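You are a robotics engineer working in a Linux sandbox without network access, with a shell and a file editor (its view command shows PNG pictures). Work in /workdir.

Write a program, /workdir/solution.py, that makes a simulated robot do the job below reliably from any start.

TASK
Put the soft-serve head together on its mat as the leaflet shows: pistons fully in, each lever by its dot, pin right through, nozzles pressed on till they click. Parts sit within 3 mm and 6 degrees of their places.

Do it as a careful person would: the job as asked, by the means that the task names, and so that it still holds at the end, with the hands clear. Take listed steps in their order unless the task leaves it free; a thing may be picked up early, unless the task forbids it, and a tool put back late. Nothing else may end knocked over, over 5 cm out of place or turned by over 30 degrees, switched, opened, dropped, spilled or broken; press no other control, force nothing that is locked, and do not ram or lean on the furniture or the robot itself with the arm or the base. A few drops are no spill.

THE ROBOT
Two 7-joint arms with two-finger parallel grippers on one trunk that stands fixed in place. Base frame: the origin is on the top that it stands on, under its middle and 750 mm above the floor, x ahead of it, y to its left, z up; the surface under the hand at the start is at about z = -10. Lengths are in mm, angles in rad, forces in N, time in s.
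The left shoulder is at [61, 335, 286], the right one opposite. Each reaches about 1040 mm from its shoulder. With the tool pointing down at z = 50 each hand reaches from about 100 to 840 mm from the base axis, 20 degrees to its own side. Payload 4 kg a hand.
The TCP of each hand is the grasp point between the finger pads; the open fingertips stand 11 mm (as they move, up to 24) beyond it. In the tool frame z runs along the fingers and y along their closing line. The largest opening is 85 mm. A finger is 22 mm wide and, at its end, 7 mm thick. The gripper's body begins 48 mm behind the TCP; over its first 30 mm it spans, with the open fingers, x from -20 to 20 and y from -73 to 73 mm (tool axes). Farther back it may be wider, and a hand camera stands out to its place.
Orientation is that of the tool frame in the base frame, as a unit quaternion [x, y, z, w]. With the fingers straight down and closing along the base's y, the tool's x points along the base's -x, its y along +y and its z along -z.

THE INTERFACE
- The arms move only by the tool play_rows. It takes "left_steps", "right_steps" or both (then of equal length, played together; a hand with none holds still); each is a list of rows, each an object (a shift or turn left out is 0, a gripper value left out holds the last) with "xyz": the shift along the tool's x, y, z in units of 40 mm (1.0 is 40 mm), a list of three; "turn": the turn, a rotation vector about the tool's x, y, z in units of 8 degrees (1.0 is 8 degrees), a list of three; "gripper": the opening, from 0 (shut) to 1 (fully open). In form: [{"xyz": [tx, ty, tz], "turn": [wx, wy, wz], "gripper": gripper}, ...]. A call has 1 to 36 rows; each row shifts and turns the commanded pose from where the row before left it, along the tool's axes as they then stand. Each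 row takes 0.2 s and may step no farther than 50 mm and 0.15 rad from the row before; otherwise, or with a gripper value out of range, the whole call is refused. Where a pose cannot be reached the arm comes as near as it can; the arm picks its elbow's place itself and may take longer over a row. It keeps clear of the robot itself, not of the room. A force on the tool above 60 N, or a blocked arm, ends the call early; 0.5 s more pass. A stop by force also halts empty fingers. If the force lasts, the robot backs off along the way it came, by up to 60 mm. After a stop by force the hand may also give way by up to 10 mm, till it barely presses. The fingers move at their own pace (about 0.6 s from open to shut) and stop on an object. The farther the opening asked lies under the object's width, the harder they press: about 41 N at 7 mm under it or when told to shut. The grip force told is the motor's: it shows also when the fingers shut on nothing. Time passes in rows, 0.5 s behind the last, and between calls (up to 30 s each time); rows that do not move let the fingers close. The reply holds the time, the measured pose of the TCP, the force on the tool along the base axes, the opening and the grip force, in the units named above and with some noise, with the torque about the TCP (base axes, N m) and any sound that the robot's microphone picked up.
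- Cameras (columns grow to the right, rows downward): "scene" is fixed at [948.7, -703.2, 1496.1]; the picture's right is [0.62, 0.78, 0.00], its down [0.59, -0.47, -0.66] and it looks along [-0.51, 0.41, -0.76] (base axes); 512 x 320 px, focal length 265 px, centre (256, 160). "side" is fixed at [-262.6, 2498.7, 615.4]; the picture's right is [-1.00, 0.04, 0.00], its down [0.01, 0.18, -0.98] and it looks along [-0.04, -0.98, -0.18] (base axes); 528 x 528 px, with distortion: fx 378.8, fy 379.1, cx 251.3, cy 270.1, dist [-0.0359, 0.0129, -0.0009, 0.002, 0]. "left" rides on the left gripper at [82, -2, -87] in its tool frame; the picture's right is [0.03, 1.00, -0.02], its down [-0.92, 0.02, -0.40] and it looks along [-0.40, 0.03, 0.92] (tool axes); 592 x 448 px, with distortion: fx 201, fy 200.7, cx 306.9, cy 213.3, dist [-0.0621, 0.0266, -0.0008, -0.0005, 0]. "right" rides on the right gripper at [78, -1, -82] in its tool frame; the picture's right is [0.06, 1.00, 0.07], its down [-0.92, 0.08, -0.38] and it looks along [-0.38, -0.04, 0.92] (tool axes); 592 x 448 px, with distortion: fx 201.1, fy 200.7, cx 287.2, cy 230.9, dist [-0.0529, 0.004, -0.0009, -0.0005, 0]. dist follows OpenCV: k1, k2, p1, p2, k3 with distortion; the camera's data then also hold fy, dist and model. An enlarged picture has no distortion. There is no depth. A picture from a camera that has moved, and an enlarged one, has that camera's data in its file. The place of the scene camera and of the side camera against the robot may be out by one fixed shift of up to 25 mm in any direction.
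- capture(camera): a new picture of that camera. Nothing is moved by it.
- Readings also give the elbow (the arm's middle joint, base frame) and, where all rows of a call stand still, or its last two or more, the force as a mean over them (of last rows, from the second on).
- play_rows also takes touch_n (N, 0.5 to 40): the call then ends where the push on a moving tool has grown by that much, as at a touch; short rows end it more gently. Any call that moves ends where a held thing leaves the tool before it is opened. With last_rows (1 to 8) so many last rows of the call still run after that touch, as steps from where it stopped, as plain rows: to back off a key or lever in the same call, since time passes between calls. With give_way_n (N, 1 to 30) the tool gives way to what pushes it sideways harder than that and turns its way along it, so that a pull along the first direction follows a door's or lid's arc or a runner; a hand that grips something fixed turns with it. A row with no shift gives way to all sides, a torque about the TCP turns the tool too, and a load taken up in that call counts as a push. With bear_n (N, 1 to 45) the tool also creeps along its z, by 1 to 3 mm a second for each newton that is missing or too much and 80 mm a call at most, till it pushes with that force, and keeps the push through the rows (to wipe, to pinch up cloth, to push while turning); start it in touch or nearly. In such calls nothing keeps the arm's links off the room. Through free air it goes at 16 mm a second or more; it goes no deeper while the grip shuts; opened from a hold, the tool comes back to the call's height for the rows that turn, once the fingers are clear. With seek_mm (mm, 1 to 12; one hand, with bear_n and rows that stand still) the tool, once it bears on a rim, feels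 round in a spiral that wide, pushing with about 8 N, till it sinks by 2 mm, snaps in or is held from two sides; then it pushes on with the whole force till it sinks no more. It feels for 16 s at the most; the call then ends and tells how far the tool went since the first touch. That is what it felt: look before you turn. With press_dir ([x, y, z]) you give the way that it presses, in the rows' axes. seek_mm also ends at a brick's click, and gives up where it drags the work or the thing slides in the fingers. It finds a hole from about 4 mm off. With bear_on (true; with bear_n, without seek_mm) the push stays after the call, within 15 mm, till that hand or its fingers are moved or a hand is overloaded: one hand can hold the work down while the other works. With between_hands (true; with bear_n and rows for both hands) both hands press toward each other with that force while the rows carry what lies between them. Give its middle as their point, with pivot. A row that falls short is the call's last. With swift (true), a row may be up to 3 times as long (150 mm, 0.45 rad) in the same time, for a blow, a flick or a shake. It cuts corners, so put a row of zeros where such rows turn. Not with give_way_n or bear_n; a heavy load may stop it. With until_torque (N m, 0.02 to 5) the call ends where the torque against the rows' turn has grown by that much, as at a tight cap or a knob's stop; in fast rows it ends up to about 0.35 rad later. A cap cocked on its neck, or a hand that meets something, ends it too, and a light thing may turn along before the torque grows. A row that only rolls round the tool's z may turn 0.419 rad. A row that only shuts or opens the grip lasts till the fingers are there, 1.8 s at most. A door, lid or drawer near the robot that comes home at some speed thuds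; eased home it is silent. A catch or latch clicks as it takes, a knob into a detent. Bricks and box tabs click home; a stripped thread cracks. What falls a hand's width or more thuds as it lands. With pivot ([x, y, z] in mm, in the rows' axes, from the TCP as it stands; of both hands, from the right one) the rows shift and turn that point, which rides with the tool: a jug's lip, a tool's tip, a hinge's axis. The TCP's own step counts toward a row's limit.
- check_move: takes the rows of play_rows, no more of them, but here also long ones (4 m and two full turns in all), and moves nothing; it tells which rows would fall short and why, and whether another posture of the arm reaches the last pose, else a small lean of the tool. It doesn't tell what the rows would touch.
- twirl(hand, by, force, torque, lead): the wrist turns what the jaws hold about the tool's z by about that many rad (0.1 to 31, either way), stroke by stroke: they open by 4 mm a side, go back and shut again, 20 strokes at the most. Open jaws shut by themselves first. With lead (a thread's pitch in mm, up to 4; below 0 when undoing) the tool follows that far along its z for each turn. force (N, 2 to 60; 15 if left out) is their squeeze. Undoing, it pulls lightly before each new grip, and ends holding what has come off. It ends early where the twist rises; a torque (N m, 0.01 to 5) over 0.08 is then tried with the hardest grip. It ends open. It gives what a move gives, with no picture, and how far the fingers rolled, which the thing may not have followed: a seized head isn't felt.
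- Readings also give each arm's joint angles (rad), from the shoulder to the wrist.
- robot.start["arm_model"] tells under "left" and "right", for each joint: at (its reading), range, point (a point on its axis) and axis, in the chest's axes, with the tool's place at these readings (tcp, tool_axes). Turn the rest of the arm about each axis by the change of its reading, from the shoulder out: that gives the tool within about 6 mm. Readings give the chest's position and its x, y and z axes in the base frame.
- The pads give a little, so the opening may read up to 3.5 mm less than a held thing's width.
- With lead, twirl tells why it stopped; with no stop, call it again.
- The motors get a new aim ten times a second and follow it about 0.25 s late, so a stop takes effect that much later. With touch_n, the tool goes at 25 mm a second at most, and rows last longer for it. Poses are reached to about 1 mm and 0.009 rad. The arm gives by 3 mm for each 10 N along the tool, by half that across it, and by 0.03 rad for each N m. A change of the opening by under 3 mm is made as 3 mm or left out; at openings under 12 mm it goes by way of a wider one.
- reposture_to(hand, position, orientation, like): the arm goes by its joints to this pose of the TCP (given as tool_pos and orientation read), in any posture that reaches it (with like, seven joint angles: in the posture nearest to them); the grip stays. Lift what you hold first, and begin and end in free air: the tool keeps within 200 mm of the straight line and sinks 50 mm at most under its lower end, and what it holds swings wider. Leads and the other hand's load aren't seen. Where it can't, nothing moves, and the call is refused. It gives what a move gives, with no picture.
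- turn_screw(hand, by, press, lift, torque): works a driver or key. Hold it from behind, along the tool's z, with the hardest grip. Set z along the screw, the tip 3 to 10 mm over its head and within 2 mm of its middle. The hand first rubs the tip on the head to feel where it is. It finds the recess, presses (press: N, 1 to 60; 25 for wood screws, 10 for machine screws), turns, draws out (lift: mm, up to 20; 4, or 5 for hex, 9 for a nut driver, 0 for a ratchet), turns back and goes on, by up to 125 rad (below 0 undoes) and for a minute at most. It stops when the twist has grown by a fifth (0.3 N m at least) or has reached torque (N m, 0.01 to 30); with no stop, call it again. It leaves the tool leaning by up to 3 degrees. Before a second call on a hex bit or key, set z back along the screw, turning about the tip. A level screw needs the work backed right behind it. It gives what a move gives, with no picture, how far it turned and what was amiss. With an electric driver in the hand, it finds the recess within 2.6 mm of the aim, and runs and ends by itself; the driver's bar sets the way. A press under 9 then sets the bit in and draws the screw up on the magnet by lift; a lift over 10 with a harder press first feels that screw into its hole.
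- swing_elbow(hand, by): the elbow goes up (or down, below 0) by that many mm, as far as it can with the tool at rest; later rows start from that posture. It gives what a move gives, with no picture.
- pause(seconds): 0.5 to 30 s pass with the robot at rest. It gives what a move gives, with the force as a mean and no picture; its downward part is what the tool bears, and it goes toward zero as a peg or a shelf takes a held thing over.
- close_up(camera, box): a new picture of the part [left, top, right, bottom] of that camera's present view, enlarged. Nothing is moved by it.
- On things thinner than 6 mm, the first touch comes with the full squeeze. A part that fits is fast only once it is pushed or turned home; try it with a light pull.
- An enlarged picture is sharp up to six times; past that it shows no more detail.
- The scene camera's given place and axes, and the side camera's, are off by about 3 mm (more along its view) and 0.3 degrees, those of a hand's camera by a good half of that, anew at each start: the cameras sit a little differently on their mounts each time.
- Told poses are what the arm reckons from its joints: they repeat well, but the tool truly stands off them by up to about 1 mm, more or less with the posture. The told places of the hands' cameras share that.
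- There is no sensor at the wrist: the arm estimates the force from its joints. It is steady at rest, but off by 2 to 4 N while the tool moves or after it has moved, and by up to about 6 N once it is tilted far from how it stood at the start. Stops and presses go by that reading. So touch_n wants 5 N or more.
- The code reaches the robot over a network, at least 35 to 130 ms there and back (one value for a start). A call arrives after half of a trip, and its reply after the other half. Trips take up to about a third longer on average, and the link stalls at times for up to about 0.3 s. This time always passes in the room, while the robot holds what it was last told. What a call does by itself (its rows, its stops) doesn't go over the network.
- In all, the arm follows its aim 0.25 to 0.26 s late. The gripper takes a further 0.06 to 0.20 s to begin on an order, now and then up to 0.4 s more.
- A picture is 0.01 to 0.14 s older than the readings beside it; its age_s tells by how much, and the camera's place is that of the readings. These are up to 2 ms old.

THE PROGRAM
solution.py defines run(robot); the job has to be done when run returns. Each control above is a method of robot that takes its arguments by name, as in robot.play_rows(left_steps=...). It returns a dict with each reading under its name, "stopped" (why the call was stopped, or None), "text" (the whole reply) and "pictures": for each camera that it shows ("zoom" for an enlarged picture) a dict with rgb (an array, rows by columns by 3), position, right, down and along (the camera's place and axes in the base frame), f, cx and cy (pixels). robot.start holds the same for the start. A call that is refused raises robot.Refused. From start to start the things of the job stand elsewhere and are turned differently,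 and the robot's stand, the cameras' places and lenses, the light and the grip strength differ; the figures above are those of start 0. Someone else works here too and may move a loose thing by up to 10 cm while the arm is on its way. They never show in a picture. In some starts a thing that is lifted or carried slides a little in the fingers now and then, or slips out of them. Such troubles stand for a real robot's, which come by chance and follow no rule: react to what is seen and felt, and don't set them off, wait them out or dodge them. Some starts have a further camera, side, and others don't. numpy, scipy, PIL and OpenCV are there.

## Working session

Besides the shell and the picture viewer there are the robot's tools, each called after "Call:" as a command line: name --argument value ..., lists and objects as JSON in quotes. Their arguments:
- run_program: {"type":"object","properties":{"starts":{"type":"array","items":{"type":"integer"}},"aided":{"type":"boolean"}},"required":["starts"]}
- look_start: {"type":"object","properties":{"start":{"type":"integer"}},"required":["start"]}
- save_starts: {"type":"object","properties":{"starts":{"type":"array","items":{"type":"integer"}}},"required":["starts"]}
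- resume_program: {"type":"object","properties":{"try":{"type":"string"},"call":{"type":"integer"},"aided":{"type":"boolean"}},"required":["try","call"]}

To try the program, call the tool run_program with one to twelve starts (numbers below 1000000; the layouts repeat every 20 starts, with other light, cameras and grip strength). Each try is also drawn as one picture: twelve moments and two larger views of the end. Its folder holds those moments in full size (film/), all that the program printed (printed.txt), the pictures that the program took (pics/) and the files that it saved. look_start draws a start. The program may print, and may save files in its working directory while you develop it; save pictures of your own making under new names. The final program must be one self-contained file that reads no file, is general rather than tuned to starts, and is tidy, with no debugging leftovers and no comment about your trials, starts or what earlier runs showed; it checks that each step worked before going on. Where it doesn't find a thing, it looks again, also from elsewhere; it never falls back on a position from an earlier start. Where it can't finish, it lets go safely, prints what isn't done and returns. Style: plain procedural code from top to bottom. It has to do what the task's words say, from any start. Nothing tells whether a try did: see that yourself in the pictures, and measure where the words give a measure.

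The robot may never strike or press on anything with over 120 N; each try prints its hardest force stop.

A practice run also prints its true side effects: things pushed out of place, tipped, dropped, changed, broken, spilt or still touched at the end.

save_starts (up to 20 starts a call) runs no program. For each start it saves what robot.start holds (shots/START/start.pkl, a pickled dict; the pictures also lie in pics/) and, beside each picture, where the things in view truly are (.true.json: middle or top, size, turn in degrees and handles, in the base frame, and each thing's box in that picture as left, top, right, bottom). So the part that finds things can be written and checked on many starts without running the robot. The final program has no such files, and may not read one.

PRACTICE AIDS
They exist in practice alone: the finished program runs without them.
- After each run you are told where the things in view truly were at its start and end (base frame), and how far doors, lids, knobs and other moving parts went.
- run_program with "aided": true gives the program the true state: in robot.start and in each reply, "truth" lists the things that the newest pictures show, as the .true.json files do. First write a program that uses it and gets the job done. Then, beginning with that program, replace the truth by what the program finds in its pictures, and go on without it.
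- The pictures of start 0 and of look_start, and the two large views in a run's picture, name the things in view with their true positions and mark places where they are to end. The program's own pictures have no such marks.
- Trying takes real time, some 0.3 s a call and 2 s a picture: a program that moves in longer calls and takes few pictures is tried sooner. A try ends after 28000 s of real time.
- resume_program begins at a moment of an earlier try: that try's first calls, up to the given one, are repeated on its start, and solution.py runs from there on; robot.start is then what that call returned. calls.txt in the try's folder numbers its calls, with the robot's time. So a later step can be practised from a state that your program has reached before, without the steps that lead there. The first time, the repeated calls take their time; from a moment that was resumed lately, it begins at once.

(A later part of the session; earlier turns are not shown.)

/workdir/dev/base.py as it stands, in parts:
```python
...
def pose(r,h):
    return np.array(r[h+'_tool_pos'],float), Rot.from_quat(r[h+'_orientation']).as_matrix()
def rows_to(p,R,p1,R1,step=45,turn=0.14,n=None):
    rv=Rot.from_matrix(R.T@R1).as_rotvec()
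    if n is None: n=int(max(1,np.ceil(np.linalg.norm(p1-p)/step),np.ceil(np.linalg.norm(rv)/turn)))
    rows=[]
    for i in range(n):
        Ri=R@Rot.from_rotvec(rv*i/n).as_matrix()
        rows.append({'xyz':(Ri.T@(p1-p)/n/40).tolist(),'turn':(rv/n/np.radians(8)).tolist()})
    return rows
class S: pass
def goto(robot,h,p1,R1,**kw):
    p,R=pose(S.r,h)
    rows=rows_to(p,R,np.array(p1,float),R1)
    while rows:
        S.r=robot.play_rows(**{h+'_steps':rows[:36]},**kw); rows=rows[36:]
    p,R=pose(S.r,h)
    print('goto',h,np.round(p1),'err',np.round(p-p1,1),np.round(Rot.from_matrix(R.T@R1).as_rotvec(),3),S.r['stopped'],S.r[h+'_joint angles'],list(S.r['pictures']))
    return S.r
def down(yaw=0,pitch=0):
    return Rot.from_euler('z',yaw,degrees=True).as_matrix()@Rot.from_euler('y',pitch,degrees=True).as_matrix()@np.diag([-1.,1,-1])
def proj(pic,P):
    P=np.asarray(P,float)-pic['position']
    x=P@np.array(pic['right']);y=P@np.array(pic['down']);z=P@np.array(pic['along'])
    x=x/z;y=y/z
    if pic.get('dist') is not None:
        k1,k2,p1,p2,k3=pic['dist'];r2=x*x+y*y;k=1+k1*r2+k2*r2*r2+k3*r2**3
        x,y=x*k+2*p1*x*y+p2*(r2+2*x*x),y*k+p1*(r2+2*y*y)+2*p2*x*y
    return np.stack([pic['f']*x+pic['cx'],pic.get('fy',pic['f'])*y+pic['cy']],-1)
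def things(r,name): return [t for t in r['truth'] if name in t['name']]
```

Call:
run_program --starts '[1]' --aided true

```text
start 1: the program ran to its end; ended at 5 s after 8 calls; force stops 0; side effects: none; picture: runs/002_start1/film.png
truly, at the start (base frame, mm): piston middle [608.0, 169.0, 25.0], turned 161.0 degrees; piston middle [542.0, 191.0, 25.0], turned 161.0 degrees; piston middle [476.0, 213.0, 25.0], turned 161.0 degrees; pivot pin middle [573.0, 286.0, 25.0], turned -109.0 degrees; brown lever middle [445.0, -389.0, 14.0], turned -14.0 degrees; yellow lever middle [645.0, -474.0, 16.0], turned -118.0 degrees; pink lever middle [578.0, -493.0, 57.0], turned 147.0 degrees; air bleed stopper middle [471.0, -455.0, 25.0], turned 33.0 degrees; air bleed stopper middle [591.0, -421.0, 25.0], turned -22.0 degrees; star nozzle middle [652.0, -351.0, 26.0], turned -99.0 degrees; star nozzle middle [586.0, -340.0, 26.0], turned 167.0 degrees; star nozzle middle [513.0, -325.0, 26.0], turned 79.0 degrees; lever drying board middle [570.0, -399.0, 18.0], turned 77.0 degrees; soft-serve head leaflet middle [267.0, -54.0, 132.0], turned 99.0 degrees; piston drying board middle [552.0, 222.0, 13.0], turned 71.0 degrees; dispenser block middle [551.0, -119.0, 38.0], turned 1.0 degrees
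truly, at the end (base frame, mm): piston middle [608.0, 169.0, 25.0], turned 161.0 degrees; piston middle [542.0, 191.0, 25.0], turned 161.0 degrees; piston middle [476.0, 213.0, 25.0], turned 161.0 degrees; pivot pin middle [573.0, 286.0, 25.0], turned -109.0 degrees; brown lever middle [445.0, -389.0, 14.0], turned -14.0 degrees; yellow lever middle [645.0, -474.0, 16.0], turned -118.0 degrees; pink lever middle [578.0, -493.0, 57.0], turned 147.0 degrees; air bleed stopper middle [471.0, -455.0, 25.0], turned 33.0 degrees; air bleed stopper middle [591.0, -421.0, 25.0], turned -22.0 degrees; star nozzle middle [652.0, -351.0, 26.0], turned -99.0 degrees; star nozzle middle [586.0, -340.0, 26.0], turned 167.0 degrees; star nozzle middle [513.0, -325.0, 26.0], turned 79.0 degrees; dispenser block middle [551.0, -119.0, 38.0], turned 1.0 degrees; rubber bar mat middle [551.0, -99.0, 3.0], turned 91.0 degrees; soft-serve head leaflet middle [267.0, -54.0, 132.0], turned 99.0 degrees; lever drying board middle [570.0, -399.0, 18.0], turned 77.0 degrees
7.0, 'tilt': 0, 'foot_top_z': [0.0, 37.0]}, {'name': 'soft-serve head leaflet', 'centre': [267.0, -54.0, 132.0], 'size': [420.0, 193.0, 265.0], 'yaw': 99.0, 'tilt': 0, 'foot_top_z': [0.0, 265.0]}, {'name': 'piston drying board', 'centre': [552.0, 222.0, 13.0], 'size': [186.0, 242.0, 27.0], 'yaw': 71.0, 'tilt': 0, 'foot_top_z': [0.0, 27.0]}, {'name': 'dispenser block', 'centre': [551.0, -119.0, 38.0], 'size': [155.0, 63.0, 78.0], 'yaw': 1.0, 'tilt': 90, 'foot_top_z': [6.0, 70.0]}]
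goto left [450 350 300] err [ 0.3 -0.3 -0.1] [0. 0. 0.] None [-0.476, 0.257, -0.543, 1.627, 0.136, 1.297, 3.053] []
goto right [540 -20 180] err [ -27.4 -151.3   61. ] [-0.004  0.683 -0.001] None [0.073, 1.005, -0.567, 0.735, 0.188, 2.053, 2.639] []
time_s: 4.7
left_tool_pos: [450.3, 349.7, 299.9]
left_orientation: [0.0, 1.0, 0.0, 0.0]
left_wrist_force: [0.1, 0.7, -1.2]
left_ft_torque: [-0.31, -0.03, 0.19]
left_finger_gap: 85.2
left_gripper_force: 0.1
left_joint angles: [-0.476, 0.257, -0.543, 1.627, 0.136, 1.297, 3.053]
left_elbow: [148.9, 383.1, 693.9]
right_tool_pos: [512.6, -171.3, 241.0]
right_orientation: [-0.001, 0.951, -0.002, -0.308]
right_wrist_force: [-2.2, -0.6, -1.9]
right_ft_torque: [-0.01, -0.17, 0.15]
right_finger_gap: 85.2
right_gripper_force: 0.0
right_joint angles: [0.073, 1.005, -0.567, 0.735, 0.188, 2.053, 2.639]
right_elbow: [412.9, -310.0, 513.8]
right hand out of reach, approached as far as the arm can: row 5 (row 5: joint 6 at its end (1 is at the shoulder); short by 7.0 mm and 0.035 rad)
right joints allow a turn about the tool's z of: [5.934, -0.349]
chest position: [0.0, -0.0, 285.8]
chest axes: [[1.0, 0.0, 0.0], [0.0, 1.0, 0.0], [0.0, 0.0, 1.0]]
dict_keys(['stopped', 'text', 'time_s', 'left_tool_pos', 'left_orientation', 'left_wrist_force', 'left_ft_torque', 'left_finger_gap', 'left_gripper_force', 'left_joint angles', 'left_elbow', 'right_tool_pos', 'right_orientation', 'right_wrist_force', 'right_ft_torque', 'right_finger_gap', 'right_gripper_force', 'right_joint angles', 'right_elbow', 'right hand out of reach, approached as far as the arm can', "right joints allow a turn about the tool's z of", 'chest position', 'chest axes', 'truth', 'pictures'])
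taken
2.62 times; it has an f, cx and cy of its own
{'position': array([ 501.6, -167.4,  354.2]), 'right': array([ 0.0825,  0.9954, -0.0479]), 'down': array([ 0.9875, -0.0881, -0.1305]), 'along': array([-0.1342, -0.0366, -0.9903]), 'f': 521.1, 'cx': 69.6, 'cy': 49.9, 'age_s': 0.034, 'rgb': (450, 592, 3)}
```

```bash
cd /workdir; ls runs/* runs/002_start1/pics; cat runs/002_start1/calls.txt | cut -c1-200
```

```text
runs/002_start1:
calls.txt
film
film.png
pics
printed.txt
solution.py

runs/002_start1/pics:
000_left.json
000_left.png
000_right.json
000_right.png
000_scene.json
000_scene.png
000_side.json
000_side.png
003_right.json
003_right.png
004_zoom.json
004_zoom.png
005_zoom.json
005_zoom.png
006_zoom.json
006_zoom.png
008_zoom.json
008_zoom.png
009_zoom.json
009_zoom.png
1 2.6 s play_rows
2 4.7 s play_rows
3 4.7 s capture
4 4.8 s close_up
5 4.9 s close_up
6 5.0 s close_up
7 5.1 s close_up
8 5.2 s close_up
```

View /workdir/runs/002_start1/film.png

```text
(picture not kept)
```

```bash
cd /workdir; cat > dev/e1.py <<'E'
def zoom_at(robot,h,P,half,pic=None):
    c=proj(pic,P); w=half; hh=half*448/592
    cx=np.clip(c[0],w,592-w); cy=np.clip(c[1],hh,448-hh)
    r=robot.close_up(camera=h,box=[int(cx-w),int(cy-hh),int(cx+w),int(cy+hh)])
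    return r['pictures']['zoom']
def run(robot):
    S.r=robot.start
    T=S.r['truth']; r0=S.r
    r=goto(robot,'left',[520,250,110],down(-19))
    pic=robot.capture(camera='left')['pictures']['left']
    for t in things(r0,'piston')[:3]: zoom_at(robot,'left',t['centre'],70,pic)
    zoom_at(robot,'left',things(r0,'pivot')[0]['centre'],120,pic)
    r=goto(robot,'right',[540,-40,190],down(0,28))
    pic=robot.capture(camera='right')['pictures']['right']
    for box in ([60,0,300,182],[200,0,440,182],[330,0,570,182]):
        r=robot.close_up(camera='right',box=box)
    r=goto(robot,'right',[550,-120,130],down(0,0))
    pic=robot.capture(camera='right')['pictures']['right']
    zoom_at(robot,'right',things(r0,'block')[0]['centre'],140,pic)
    r=goto(robot,'right',[560,-400,150],down(0,0))
    pic=robot.capture(camera='right')['pictures']['right']
    zoom_at(robot,'right',things(r0,'lever drying')[0]['centre'],170,pic)
    for t in things(r0,' lever')+things(r0,'stopper')+things(r0,'nozzle'): zoom_at(robot,'right',t['centre'],60,pic)
    r=goto(robot,'right',[560,-300,250],down(0,0))
    r=goto(robot,'right',[560,-300,250],down(90,0))
    R=Rot.from_euler('x',75,degrees=True).as_matrix()@down(180,0)
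    R=Rot.from_euler('z',35,degrees=True).as_matrix()@R
    print(robot.check_move(right_steps=rows_to(*pose(S.r,'right'),np.array([520,-30,230.]),R))['text'])
    r=goto(robot,'right',[520,-30,230],R)
    pic=robot.capture(camera='right')['pictures']['right']
E
cat dev/base.py dev/e1.py > solution.py
```

```text
(no output)
```

Call:
run_program --starts '[1]' --aided true

```text
start 1: the program ran to its end; ended at 15 s after 30 calls; force stops 0; side effects: none; picture: runs/003_start1/film.png
truly, at the start (base frame, mm): piston middle [608.0, 169.0, 25.0], turned 161.0 degrees; piston middle [542.0, 191.0, 25.0], turned 161.0 degrees; piston middle [476.0, 213.0, 25.0], turned 161.0 degrees; pivot pin middle [573.0, 286.0, 25.0], turned -109.0 degrees; brown lever middle [445.0, -389.0, 14.0], turned -14.0 degrees; yellow lever middle [645.0, -474.0, 16.0], turned -118.0 degrees; pink lever middle [578.0, -493.0, 57.0], turned 147.0 degrees; air bleed stopper middle [471.0, -455.0, 25.0], turned 33.0 degrees; air bleed stopper middle [591.0, -421.0, 25.0], turned -22.0 degrees; star nozzle middle [652.0, -351.0, 26.0], turned -99.0 degrees; star nozzle middle [586.0, -340.0, 26.0], turned 167.0 degrees; star nozzle middle [513.0, -325.0, 26.0], turned 79.0 degrees; lever drying board middle [570.0, -399.0, 18.0], turned 77.0 degrees; soft-serve head leaflet middle [267.0, -54.0, 132.0], turned 99.0 degrees; piston drying board middle [552.0, 222.0, 13.0], turned 71.0 degrees; dispenser block middle [551.0, -119.0, 38.0], turned 1.0 degrees
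truly, at the end (base frame, mm): piston middle [608.0, 169.0, 25.0], turned 161.0 degrees; piston middle [542.0, 191.0, 25.0], turned 161.0 degrees; piston middle [476.0, 213.0, 25.0], turned 161.0 degrees; pivot pin middle [573.0, 286.0, 25.0], turned -109.0 degrees; brown lever middle [445.0, -389.0, 14.0], turned -14.0 degrees; yellow lever middle [645.0, -474.0, 16.0], turned -118.0 degrees; pink lever middle [578.0, -493.0, 57.0], turned 147.0 degrees; air bleed stopper middle [471.0, -455.0, 25.0], turned 33.0 degrees; air bleed stopper middle [591.0, -421.0, 25.0], turned -22.0 degrees; star nozzle middle [652.0, -351.0, 26.0], turned -99.0 degrees; star nozzle middle [586.0, -340.0, 26.0], turned 167.0 degrees; star nozzle middle [513.0, -325.0, 26.0], turned 79.0 degrees; piston drying board middle [552.0, 222.0, 13.0], turned 71.0 degrees; lever drying board middle [570.0, -399.0, 18.0], turned 77.0 degrees; dispenser block middle [551.0, -119.0, 38.0], turned 1.0 degrees; rubber bar mat middle [551.0, -99.0, 3.0], turned 91.0 degrees
goto left [520 250 110] err [ 0.1 -0.1 -0.3] [ 0.002 -0.    -0.   ] None [-0.232, 0.7, -0.639, 1.705, 0.51, 0.909, 2.857] []
goto right [540 -40 190] err [ 0.2 -0.2  0. ] [ 0.    -0.004  0.   ] None [0.269, 1.208, -0.934, 0.483, 0.531, 2.009, 2.409] []
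goto right [ 550 -120  130] err [0.1 0.  0.5] [0.004 0.002 0.002] None [-0.082, 0.902, -0.949, 1.429, 0.756, 1.194, 2.182] []
goto right [ 560 -400  150] err [-0.7  0.2  0.7] [0.002 0.002 0.   ] None [-0.691, 0.853, -1.03, 1.515, 0.761, 1.21, 2.679] []
goto right [ 560 -300  250] err [0.1 1.3 0.1] [-0.004  0.004  0.   ] None [-0.494, 0.73, -1.077, 1.358, 0.639, 1.419, 2.578] []
goto right [ 560 -300  250] err [-0.6  0.3 -1.8] [ 0.001 -0.001 -0.664] None [-0.487, 1.29, -2.012, 1.36, 1.36, 2.049, 3.061] []
right hand would fall short: row 1, 2, 3, 4, 5, 6, 7, 8, 9, 10, 11, 12, 13, 14, 15, 16, 17, 18, 19, 20, 21 (row 1: joint 6, 7 at its end (1 is at the shoulder); short by 9.0 mm and 0.105 rad; another posture of the arm reaches the last pose)
goto right [520 -30 230] err [  38.  -265.4   18.8] [ 0.257 -1.742 -2.269] None [-0.489, 1.304, -2.042, 1.388, 1.374, 2.049, 3.063] []
```

```bash
cd /workdir; ls runs/003_start1/pics/*.png; cat > dev/mont.py <<'E'
import sys,cv2,numpy as np,glob,os
def mont(files,out,cols=3,w=592):
    ims=[]
    for f in files:
        im=cv2.imread(f) if isinstance(f,str) else f
        h=int(w*448/592); s=min(w/im.shape[1],h/im.shape[0])
        t=cv2.resize(im,None,fx=s,fy=s,interpolation=cv2.INTER_AREA)[:h,:w]
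        im=np.zeros((h,w,3),np.uint8); im[:t.shape[0],:t.shape[1]]=t
        if isinstance(f,str): cv2.putText(im,'/'.join(f.split('/')[-3::2])[:-4],(5,15),0,0.45,(0,255,255),1)
        ims.append(im)
    while len(ims)%cols: ims.append(ims[0]*0)
    cv2.imwrite(out,np.vstack([np.hstack(ims[i:i+cols]) for i in range(0,len(ims),cols)]))
if __name__=='__main__':
    mont(sys.argv[4:],sys.argv[1],int(sys.argv[2]),int(sys.argv[3]))
E
f=$(ls runs/003_start1/pics/*.png | grep -v 000_); python3 dev/mont.py v/a.png 3 592 $(echo "$f" | head -9);  python3 dev/mont.py v/b.png 3 592 $(echo "$f" | tail -n +10 | head -12)
```

```text
runs/003_start1/pics/000_left.png
runs/003_start1/pics/000_right.png
runs/003_start1/pics/000_scene.png
runs/003_start1/pics/000_side.png
runs/003_start1/pics/002_left.png
runs/003_start1/pics/003_zoom.png
runs/003_start1/pics/004_zoom.png
runs/003_start1/pics/005_zoom.png
runs/003_start1/pics/006_zoom.png
runs/003_start1/pics/008_right.png
runs/003_start1/pics/009_zoom.png
runs/003_start1/pics/010_zoom.png
runs/003_start1/pics/011_zoom.png
runs/003_start1/pics/014_right.png
runs/003_start1/pics/015_zoom.png
runs/003_start1/pics/017_right.png
runs/003_start1/pics/018_zoom.png
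runs/003_start1/pics/019_zoom.png
runs/003_start1/pics/020_zoom.png
runs/003_start1/pics/021_zoom.png
runs/003_start1/pics/022_zoom.png
runs/003_start1/pics/023_zoom.png
runs/003_start1/pics/024_zoom.png
runs/003_start1/pics/025_zoom.png
runs/003_start1/pics/026_zoom.png
runs/003_start1/pics/032_right.png
```

View /workdir/v/a.png

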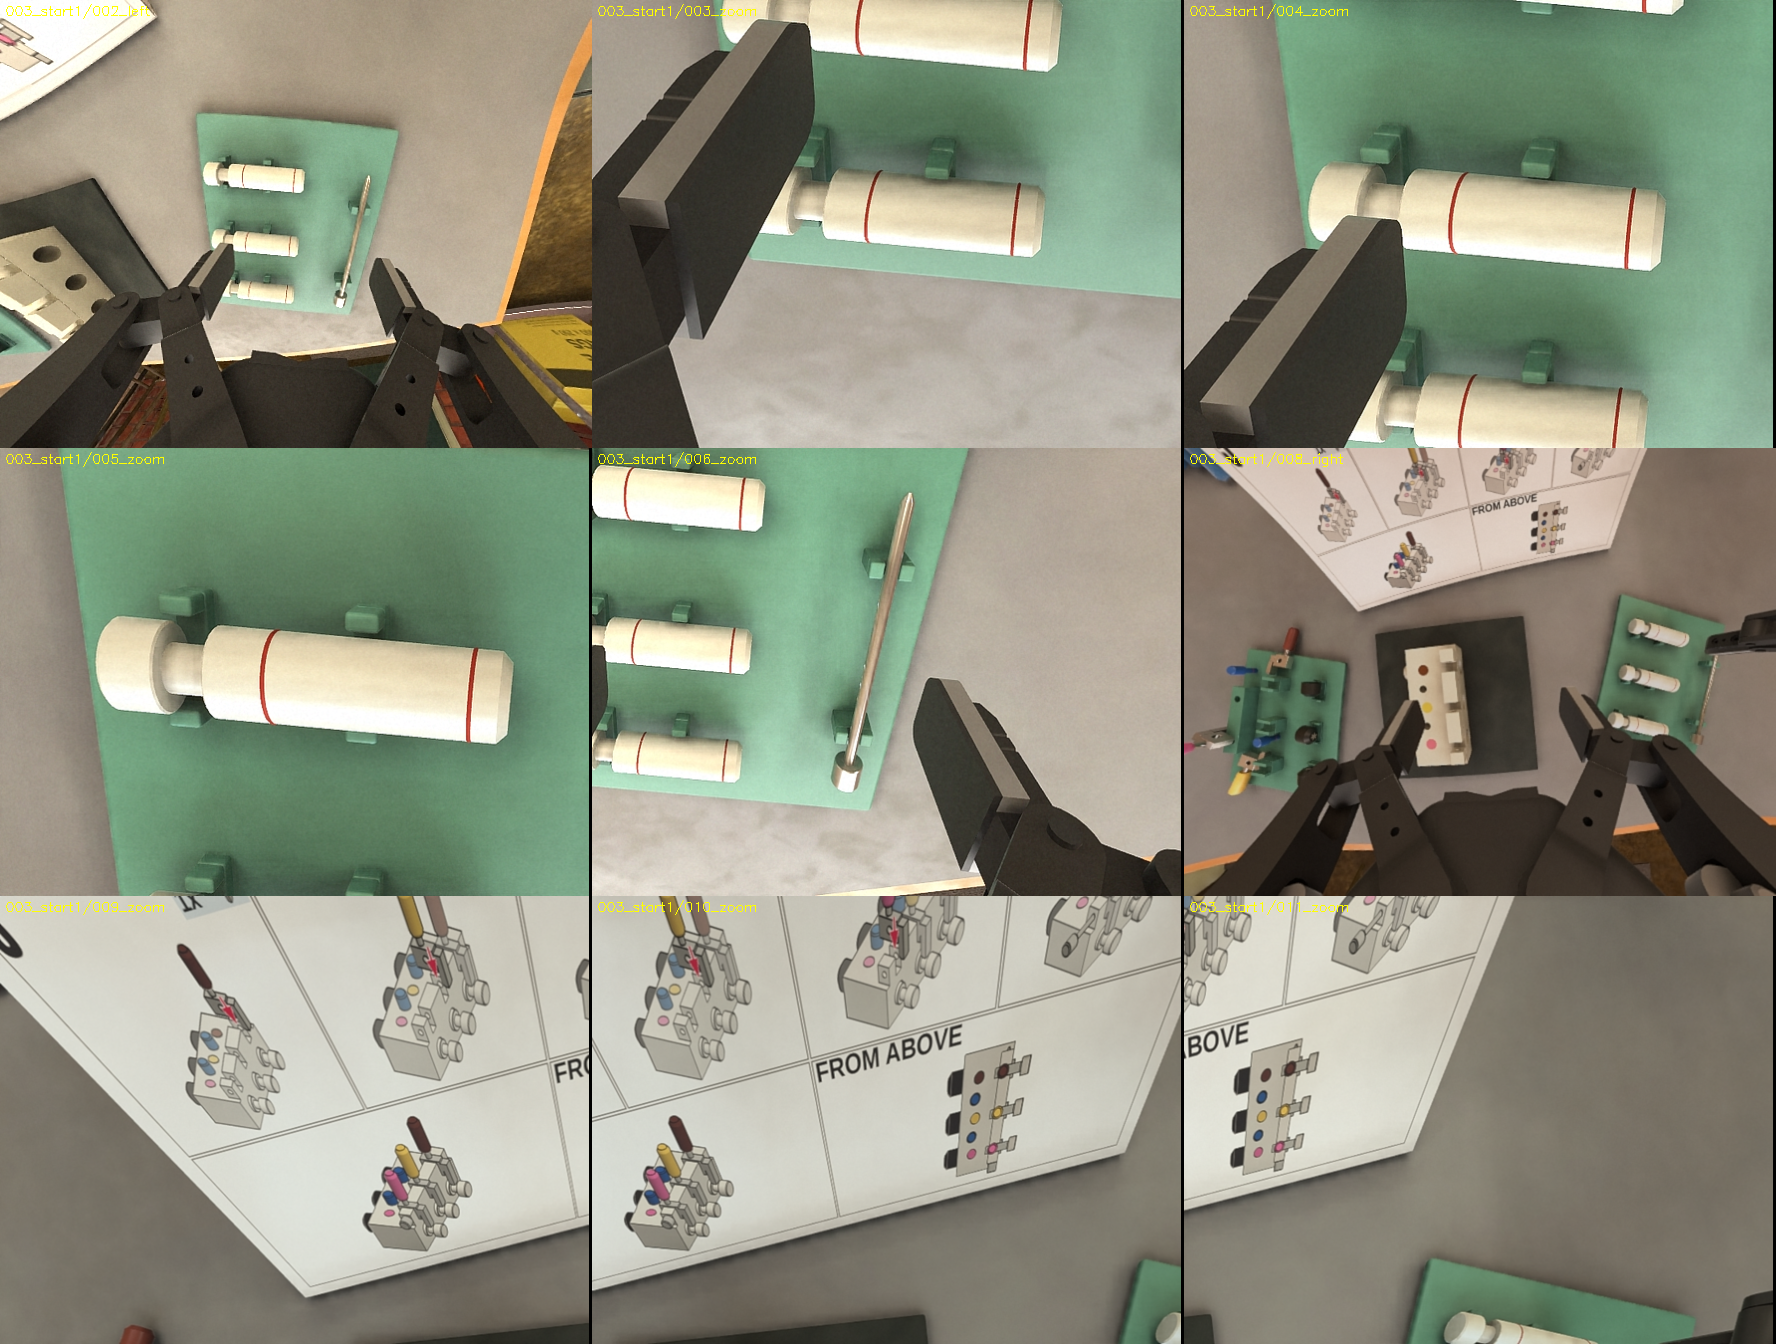

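View /workdir/v/b.png

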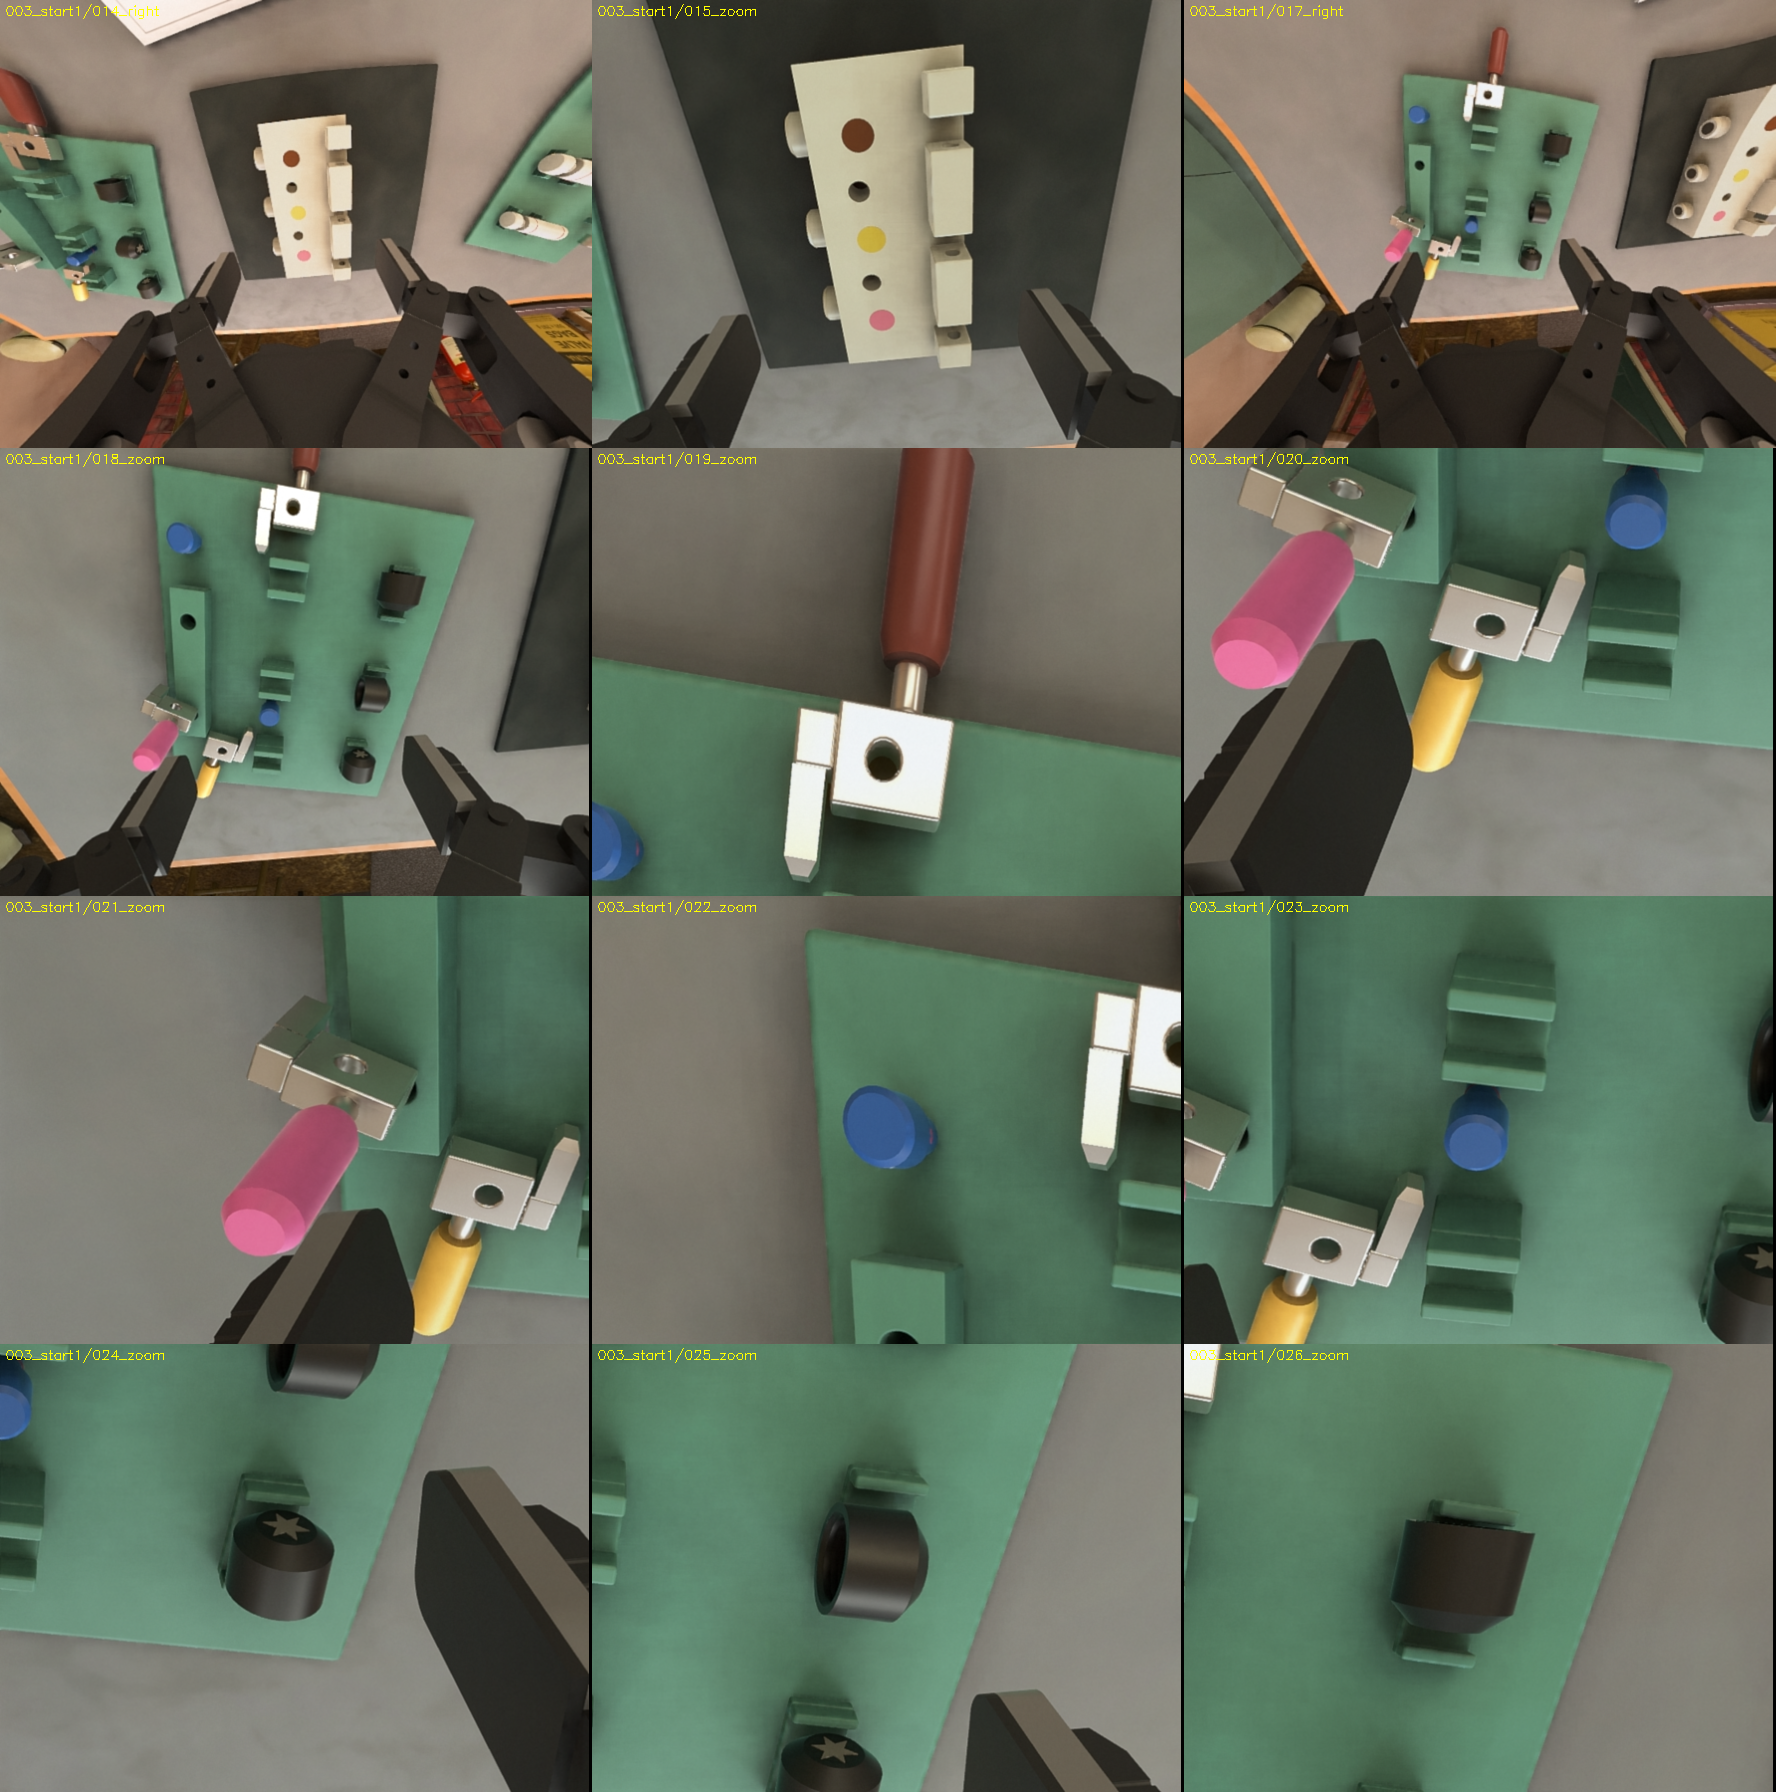

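Call:
save_starts --starts '[20,21,22,23,37,41,57,1001,54321,999997]'

```text
shots/20: start.pkl, pics/000_scene.true.json, pics/000_right.true.json, pics/000_left.true.json, pics/000_side.true.json
shots/21: start.pkl, pics/000_scene.true.json, pics/000_right.true.json, pics/000_left.true.json, pics/000_side.true.json
shots/22: start.pkl, pics/000_scene.true.json, pics/000_right.true.json, pics/000_left.true.json, pics/000_side.true.json
shots/23: start.pkl, pics/000_scene.true.json, pics/000_right.true.json, pics/000_left.true.json, pics/000_side.true.json
shots/37: start.pkl, pics/000_scene.true.json, pics/000_right.true.json, pics/000_left.true.json, pics/000_side.true.json
shots/41: start.pkl, pics/000_scene.true.json, pics/000_right.true.json, pics/000_left.true.json, pics/000_side.true.json
shots/57: start.pkl, pics/000_scene.true.json, pics/000_right.true.json, pics/000_left.true.json, pics/000_side.true.json
shots/1001: start.pkl, pics/000_scene.true.json, pics/000_right.true.json, pics/000_left.true.json, pics/000_side.true.json
shots/54321: start.pkl, pics/000_scene.true.json, pics/000_right.true.json, pics/000_left.true.json, pics/000_side.true.json
shots/999997: start.pkl, pics/000_scene.true.json, pics/000_right.true.json, pics/000_left.true.json, pics/000_side.true.json
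```

```bash
cd /workdir; cat > dev/tl.py <<'E'
import json,glob,pickle,os,sys
def truth(s):
    T={}
    for f in glob.glob(f'/workdir/shots/{s}/pics/*.true.json'):
        for t in json.load(open(f))['things']:
            T[(t['name'],tuple(t['centre']))]=t
    return [T[k] for k in sorted(T)]
if __name__=='__main__':
  for s in sorted(int(x) for x in os.listdir('shots')):
    if not os.path.exists(f'shots/{s}/start.pkl'): continue
    T=truth(s)
    f=lambda t:'(%d,%d,%d y%d t%d)'%(*t['centre'],t['yaw'],t['tilt'])
    g=lambda n:' '.join(f(t) for t in T if t['name'].endswith(n))
    b=[t for t in T if 'block' in t['name']][0]
    print(s,'L',b['size'][0],'B',g('block'),'lf',g('leaflet'),'pin',g('pin'),'\n   lev',g('lever'),'st',g('stopper'),'\n   pi',g('piston'),'nz',g('nozzle'))
E
python3 dev/tl.py
```

```text
0 L 159.0 B (508,138,29 y34 t90) lf  pin (297,431,16 y-33 t90) 
   lev (561,-207,-2 y-57 t90) (638,-81,17 y17 t94) (842,-96,8 y9 t94) st (713,-128,17 y-39 t0) (771,23,17 y-102 t0) 
   pi (345,316,16 y-123 t90) (384,376,16 y-123 t90) (423,436,16 y57 t90) nz (575,-16,18 y-90 t90) (639,17,18 y-25 t90) (703,49,18 y27 t90)
1 L 155.0 B (551,-119,38 y1 t90) lf (267,-54,132 y99 t0) pin (573,286,25 y-109 t90) 
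   lev (445,-389,14 y-14 t99) (578,-493,57 y147 t0) (645,-474,16 y-118 t90) st (471,-455,25 y33 t0) (591,-421,25 y-22 t0) 
   pi (476,213,25 y161 t90) (542,191,25 y161 t90) (608,169,25 y161 t90) nz (513,-325,26 y79 t90) (586,-340,26 y167 t90) (652,-351,26 y-99 t90)
2 L 178.0 B (609,128,40 y-7 t90) lf (347,276,131 y76 t0) pin (694,485,27 y-99 t90) 
   lev (496,-116,17 y-165 t90) (604,-142,62 y-6 t0) (585,-168,29 y-104 t94) st (587,-246,28 y-60 t0) (683,-243,28 y-42 t0) 
   pi (598,383,27 y-9 t90) (677,371,27 y-9 t90) (757,359,27 y-9 t90) nz (536,-55,29 y76 t90) (616,-64,29 y-6 t90) (696,-73,29 y71 t90)
3 L 170.0 B (591,168,35 y-3 t90) lf (312,195,127 y84 t0) pin (680,559,22 y-115 t90) 
   lev (492,-128,13 y53 t90) (620,-91,55 y-13 t0) (696,-218,10 y30 t90) st (480,-200,12 y-67 t0) (745,-196,12 y-76 t0) 
   pi (566,491,22 y155 t90) (635,459,22 y155 t90) (705,426,22 y155 t90) nz (559,0,24 y-73 t90) (633,-17,24 y-13 t90) (708,-33,24 y-89 t90)
4 L 170.0 B (604,105,33 y-10 t90) lf (331,141,125 y76 t0) pin (722,469,20 y-97 t90) 
   lev (523,-204,10 y-60 t90) (592,-179,21 y-2 t94) (679,-238,10 y88 t90) st (502,-104,20 y-179 t0) (561,-232,22 y38 t0) 
   pi (635,368,20 y173 t90) (710,359,20 y-7 t90) (786,341,20 y175 t90) nz (562,-74,21 y-20 t90) (636,-94,21 y-21 t90) (715,-106,21 y78 t90)
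5 L 166.0 B (566,-40,37 y9 t90) lf (303,-109,130 y110 t0) pin (563,350,24 y-105 t90) 
   lev (548,-286,26 y129 t94) (599,-301,15 y-148 t90) (735,-403,5 y-51 t90) st (540,-416,25 y160 t0) (766,-256,15 y-73 t0) 
   pi (464,265,24 y165 t90) (535,246,24 y-15 t90) (609,226,24 y165 t90) nz (536,-239,26 y-43 t90) (609,-222,26 y-62 t90) (682,-205,26 y-79 t90)
6 L 155.0 B (570,-64,35 y6 t90) lf (289,-34,129 y98 t0) pin (553,333,22 y-94 t90) 
   lev (576,-368,23 y128 t94) (628,-329,52 y6 t0) (756,-303,10 y-174 t97) st (524,-427,22 y26 t0) (722,-421,13 y-156 t0) 
   pi (478,238,22 y176 t90) (548,233,22 y176 t90) (618,229,22 y176 t90) nz (549,-267,23 y-98 t90) (619,-261,23 y-51 t90) (690,-253,23 y-163 t90)
7 L 166.0 B (500,-180,39 y-6 t90) lf (240,-63,131 y74 t0) pin (563,148,25 y81 t90) 
   lev (349,-508,13 y78 t99) (546,-519,27 y59 t94) (569,-618,6 y83 t90) st (437,-548,16 y-36 t0) (640,-530,16 y179 t0) 
   pi (472,55,25 y-9 t90) (546,43,25 y-9 t90) (620,31,25 y-9 t90) nz (453,-353,27 y-87 t90) (524,-379,27 y-103 t90) (594,-406,27 y-20 t90)
8 L 162.0 B (482,-49,36 y10 t90) lf  pin (398,352,23 y-76 t90) 
   lev (460,-367,14 y100 t90) (612,-368,57 y-155 t0) (700,-312,11 y-125 t99) st (530,-357,24 y167 t0) (692,-376,14 y148 t0) 
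   pi (354,232,23 y-166 t90) (425,250,23 y-166 t90) (495,268,23 y14 t90) nz (465,-262,25 y21 t90) (533,-235,25 y21 t90) (602,-208,25 y21 t90)
9 L 172.0 B (553,-97,36 y3 t90) lf (273,-111,127 y97 t0) pin (614,312,22 y-109 t90) 
   lev (567,-395,13 y-154 t90) (624,-358,13 y28 t90) (713,-403,24 y-157 t94) st (502,-429,23 y160 t0) (644,-338,13 y-150 t90) 
   pi (506,233,22 y161 t90) (579,207,22 y161 t90) (652,182,22 y161 t90) nz (503,-317,24 y2 t90) (579,-303,24 y10 t90) (655,-289,24 y10 t90)
10 L 167.0 B (631,-58,39 y6 t90) lf (364,-157,131 y103 t0) pin (602,324,26 y-95 t90) 
   lev (583,-403,17 y-143 t90) (652,-379,43 y105 t28) (757,-433,17 y-95 t90) st (608,-359,26 y-169 t0) (787,-384,26 y122 t0) 
   pi (518,222,26 y-5 t90) (595,217,26 y175 t90) (670,210,26 y175 t90) nz (644,-262,27 y54 t90) (712,-290,27 y-23 t90) (782,-319,27 y-91 t90)
11 L 161.0 B (640,-57,35 y8 t90) lf (370,-100,128 y92 t0) pin (686,343,22 y-126 t90) 
   lev (684,-492,3 y-49 t90) (691,-377,13 y-41 t90) (788,-336,13 y129 t90) st (628,-428,22 y-36 t0) (830,-343,22 y-90 t0) 
   pi (568,302,22 y144 t90) (627,259,22 y144 t90) (686,216,22 y144 t90) nz (589,-325,24 y39 t90) (646,-281,23 y-53 t90) (705,-238,24 y37 t90)
12 L 170.0 B (553,-138,36 y-2 t90) lf (283,-121,127 y84 t0) pin (578,229,22 y-94 t90) 
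   lev (450,-436,10 y6 t99) (552,-448,13 y95 t90) (670,-490,13 y174 t90) st (664,-453,23 y-147 t0) (707,-404,23 y131 t0) 
   pi (493,124,22 y-3 t90) (570,118,22 y-4 t90) (646,112,22 y-4 t90) nz (518,-315,24 y-107 t90) (588,-329,24 y-5 t90) (665,-336,24 y-58 t90)
13 L 155.0 B (654,-34,35 y10 t90) lf (377,-83,130 y101 t0) pin (601,315,23 y-79 t90) 
   lev (711,-350,55 y35 t0) (717,-324,24 y-92 t94) (782,-390,15 y-79 t94) st (650,-350,24 y52 t0) (701,-279,24 y-172 t0) 
   pi (553,203,23 y-169 t90) (621,216,23 y11 t90) (691,230,23 y-169 t90) nz (648,-225,24 y-170 t90) (717,-213,25 y10 t90) (787,-201,24 y-166 t90)
14 L 154.0 B (498,147,28 y32 t90) lf  pin (282,434,16 y-50 t90) 
   lev (602,-152,7 y47 t82) (651,-109,17 y-45 t94) (790,1,4 y-133 t97) st (668,-117,16 y-119 t0) (760,-38,16 y-151 t0) 
   pi (294,313,16 y-140 t90) (347,358,15 y-140 t90) (401,403,15 y-140 t90) nz (564,-56,17 y133 t90) (608,-7,17 y-125 t90) (655,43,17 y47 t90)
15 L 163.0 B (513,100,36 y-11 t90) lf (233,137,129 y77 t0) pin (586,477,23 y-98 t90) 
   lev (501,-299,4 y-144 t90) (484,-110,24 y-172 t94) (591,-232,14 y-161 t90) st (455,-178,23 y20 t0) (655,-219,13 y-149 t0) 
   pi (499,383,22 y172 t90) (572,373,23 y172 t90) (645,362,22 y172 t90) nz (433,-67,24 y-9 t90) (506,-79,24 y-60 t90) (579,-91,24 y-9 t90)
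16 L 163.0 B (592,154,30 y-6 t90) lf  pin (587,529,17 y-63 t90) 
   lev (492,-127,8 y62 t90) (615,-99,49 y-10 t0) (714,-180,8 y-89 t90) st (570,-208,8 y24 t0) (665,-74,18 y-95 t0) 
   pi (572,403,17 y-153 t90) (637,436,17 y-153 t90) (703,470,17 y-153 t90) nz (558,-15,19 y-12 t90) (632,-28,19 y75 t90) (704,-41,19 y71 t90)
18 L 177.0 B (628,-124,36 y0 t90) lf (353,-172,127 y88 t0) pin (624,257,23 y-66 t90) 
   lev (625,-378,13 y-10 t90) (707,-386,27 y142 t85) (801,-439,10 y166 t98) st (532,-420,23 y47 t0) (719,-461,23 y166 t0) 
   pi (600,121,22 y-156 t90) (672,154,22 y-156 t90) (745,187,22 y-156 t90) nz (598,-305,24 y-14 t90) (675,-325,24 y-15 t90) (755,-343,24 y-73 t90)
19 L 168.0 B (643,-112,32 y3 t90) lf (373,-111,124 y89 t0) pin (648,245,19 y-99 t90) 
   lev (567,-377,9 y-7 t89) (646,-400,9 y-7 t90) (777,-506,6 y99 t99) st (617,-414,19 y140 t0) (786,-399,19 y-14 t0) 
   pi (557,149,18 y171 t90) (632,137,18 y171 t90) (707,124,18 y171 t90) nz (617,-310,20 y-71 t90) (692,-319,20 y82 t90) (768,-327,20 y-113 t90)
20 L 159.0 B (508,138,29 y34 t90) lf  pin (297,431,16 y-33 t90) 
   lev (652,-202,-2 y-75 t90) (659,-82,18 y-37 t69) (833,-146,-2 y143 t90) st (713,-128,17 y-39 t0) (771,23,17 y-102 t0) 
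   pi (345,316,16 y-123 t90) (384,376,16 y-123 t90) (423,436,16 y57 t90) nz (575,-16,18 y-90 t90) (639,16,18 y27 t90) (703,49,18 y27 t90)
21 L 155.0 B (551,-119,38 y1 t90) lf (267,-54,132 y99 t0) pin (573,286,25 y-109 t90) 
   lev (446,-388,14 y-14 t99) (578,-493,57 y147 t0) (645,-475,16 y-118 t90) st (471,-455,25 y33 t0) (591,-421,25 y-22 t0) 
   pi (476,213,25 y161 t90) (542,191,25 y161 t90) (608,169,25 y161 t90) nz (513,-325,26 y79 t90) (586,-340,26 y167 t90) (652,-351,26 y-99 t90)
22 L 178.0 B (609,128,40 y-7 t90) lf (347,276,131 y76 t0) pin (694,485,27 y-99 t90) 
   lev (496,-116,18 y-95 t88) (603,-142,62 y-7 t0) (580,-168,29 y-164 t94) st (587,-246,28 y-60 t0) (683,-243,28 y-42 t0) 
   pi (598,383,27 y-9 t90) (677,371,27 y-9 t90) (757,359,27 y-9 t90) nz (536,-55,29 y76 t90) (616,-64,29 y-6 t90) (696,-73,29 y71 t90)
23 L 170.0 B (591,168,35 y-3 t90) lf (312,195,127 y84 t0) pin (680,559,22 y-115 t90) 
   lev (492,-128,13 y53 t90) (620,-91,55 y-13 t0) (698,-217,10 y49 t83) st (480,-200,12 y-67 t0) (745,-196,12 y-76 t0) 
   pi (566,491,22 y155 t90) (635,459,22 y155 t90) (705,426,22 y155 t90) nz (559,0,24 y-73 t90) (633,-17,24 y-13 t90) (708,-33,24 y-89 t90)
37 L 160.0 B (630,116,36 y-9 t90) lf (346,101,130 y77 t0) pin (699,490,23 y-106 t90) 
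   lev (440,-116,5 y81 t90) (638,-136,15 y37 t90) (766,-158,7 y-20 t95) st (612,-255,14 y127 t0) (831,-226,4 y-127 t69) 
   pi (603,410,23 y164 t90) (672,390,23 y164 t90) (741,371,23 y164 t90) nz (558,-60,25 y124 t90) (630,-70,25 y3 t90) (702,-79,25 y-7 t90)
41 L 155.0 B (551,-119,38 y1 t90) lf (267,-54,132 y99 t0) pin (573,286,25 y-109 t90) 
   lev (448,-390,14 y-13 t99) (578,-493,57 y147 t0) (645,-476,16 y-118 t90) st (471,-455,25 y33 t0) (591,-421,25 y-22 t0) 
   pi (476,213,25 y161 t90) (542,191,25 y161 t90) (608,169,25 y161 t90) nz (513,-325,26 y79 t90) (586,-340,26 y167 t90) (652,-351,26 y-99 t90)
57 L 160.0 B (630,116,36 y-9 t90) lf (346,101,130 y77 t0) pin (699,490,23 y-106 t90) 
   lev (452,-126,5 y111 t90) (638,-136,15 y40 t90) (722,-151,25 y141 t94) st (612,-255,14 y127 t0) (751,-186,14 y-164 t0) 
   pi (603,410,23 y164 t90) (672,390,23 y164 t90) (741,371,23 y164 t90) nz (558,-60,25 y124 t90) (630,-70,25 y3 t90) (702,-79,25 y-7 t90)
1001 L 155.0 B (551,-119,38 y1 t90) lf (267,-54,132 y99 t0) pin (573,286,25 y-109 t90) 
   lev (443,-388,14 y-13 t99) (578,-493,57 y147 t0) (645,-475,16 y-118 t90) st (471,-455,25 y33 t0) (591,-421,25 y-22 t0) 
   pi (476,213,25 y161 t90) (542,191,25 y161 t90) (608,169,25 y161 t90) nz (513,-325,26 y79 t90) (586,-340,26 y167 t90) (652,-351,26 y-99 t90)
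54321 L 155.0 B (551,-119,38 y1 t90) lf (267,-54,132 y99 t0) pin (573,286,25 y-109 t90) 
   lev (438,-387,13 y-13 t98) (578,-493,57 y147 t0) (645,-475,16 y-118 t90) st (471,-455,25 y33 t0) (591,-421,25 y-22 t0) 
   pi (476,213,25 y161 t90) (542,191,25 y161 t90) (608,169,25 y161 t90) nz (513,-325,26 y79 t90) (586,-340,26 y167 t90) (652,-351,26 y-99 t90)
999997 L 160.0 B (630,116,36 y-9 t90) lf (346,101,130 y77 t0) pin (699,490,23 y-106 t90) 
   lev (442,-113,5 y52 t90) (638,-136,15 y37 t90) (733,-186,14 y-7 t90) st (612,-255,14 y127 t0) (751,-186,14 y-164 t0) 
   pi (603,410,23 y164 t90) (672,390,23 y164 t90) (741,371,23 y164 t90) nz (558,-60,25 y124 t90) (630,-70,25 y3 t90) (702,-79,25 y-7 t90)
```

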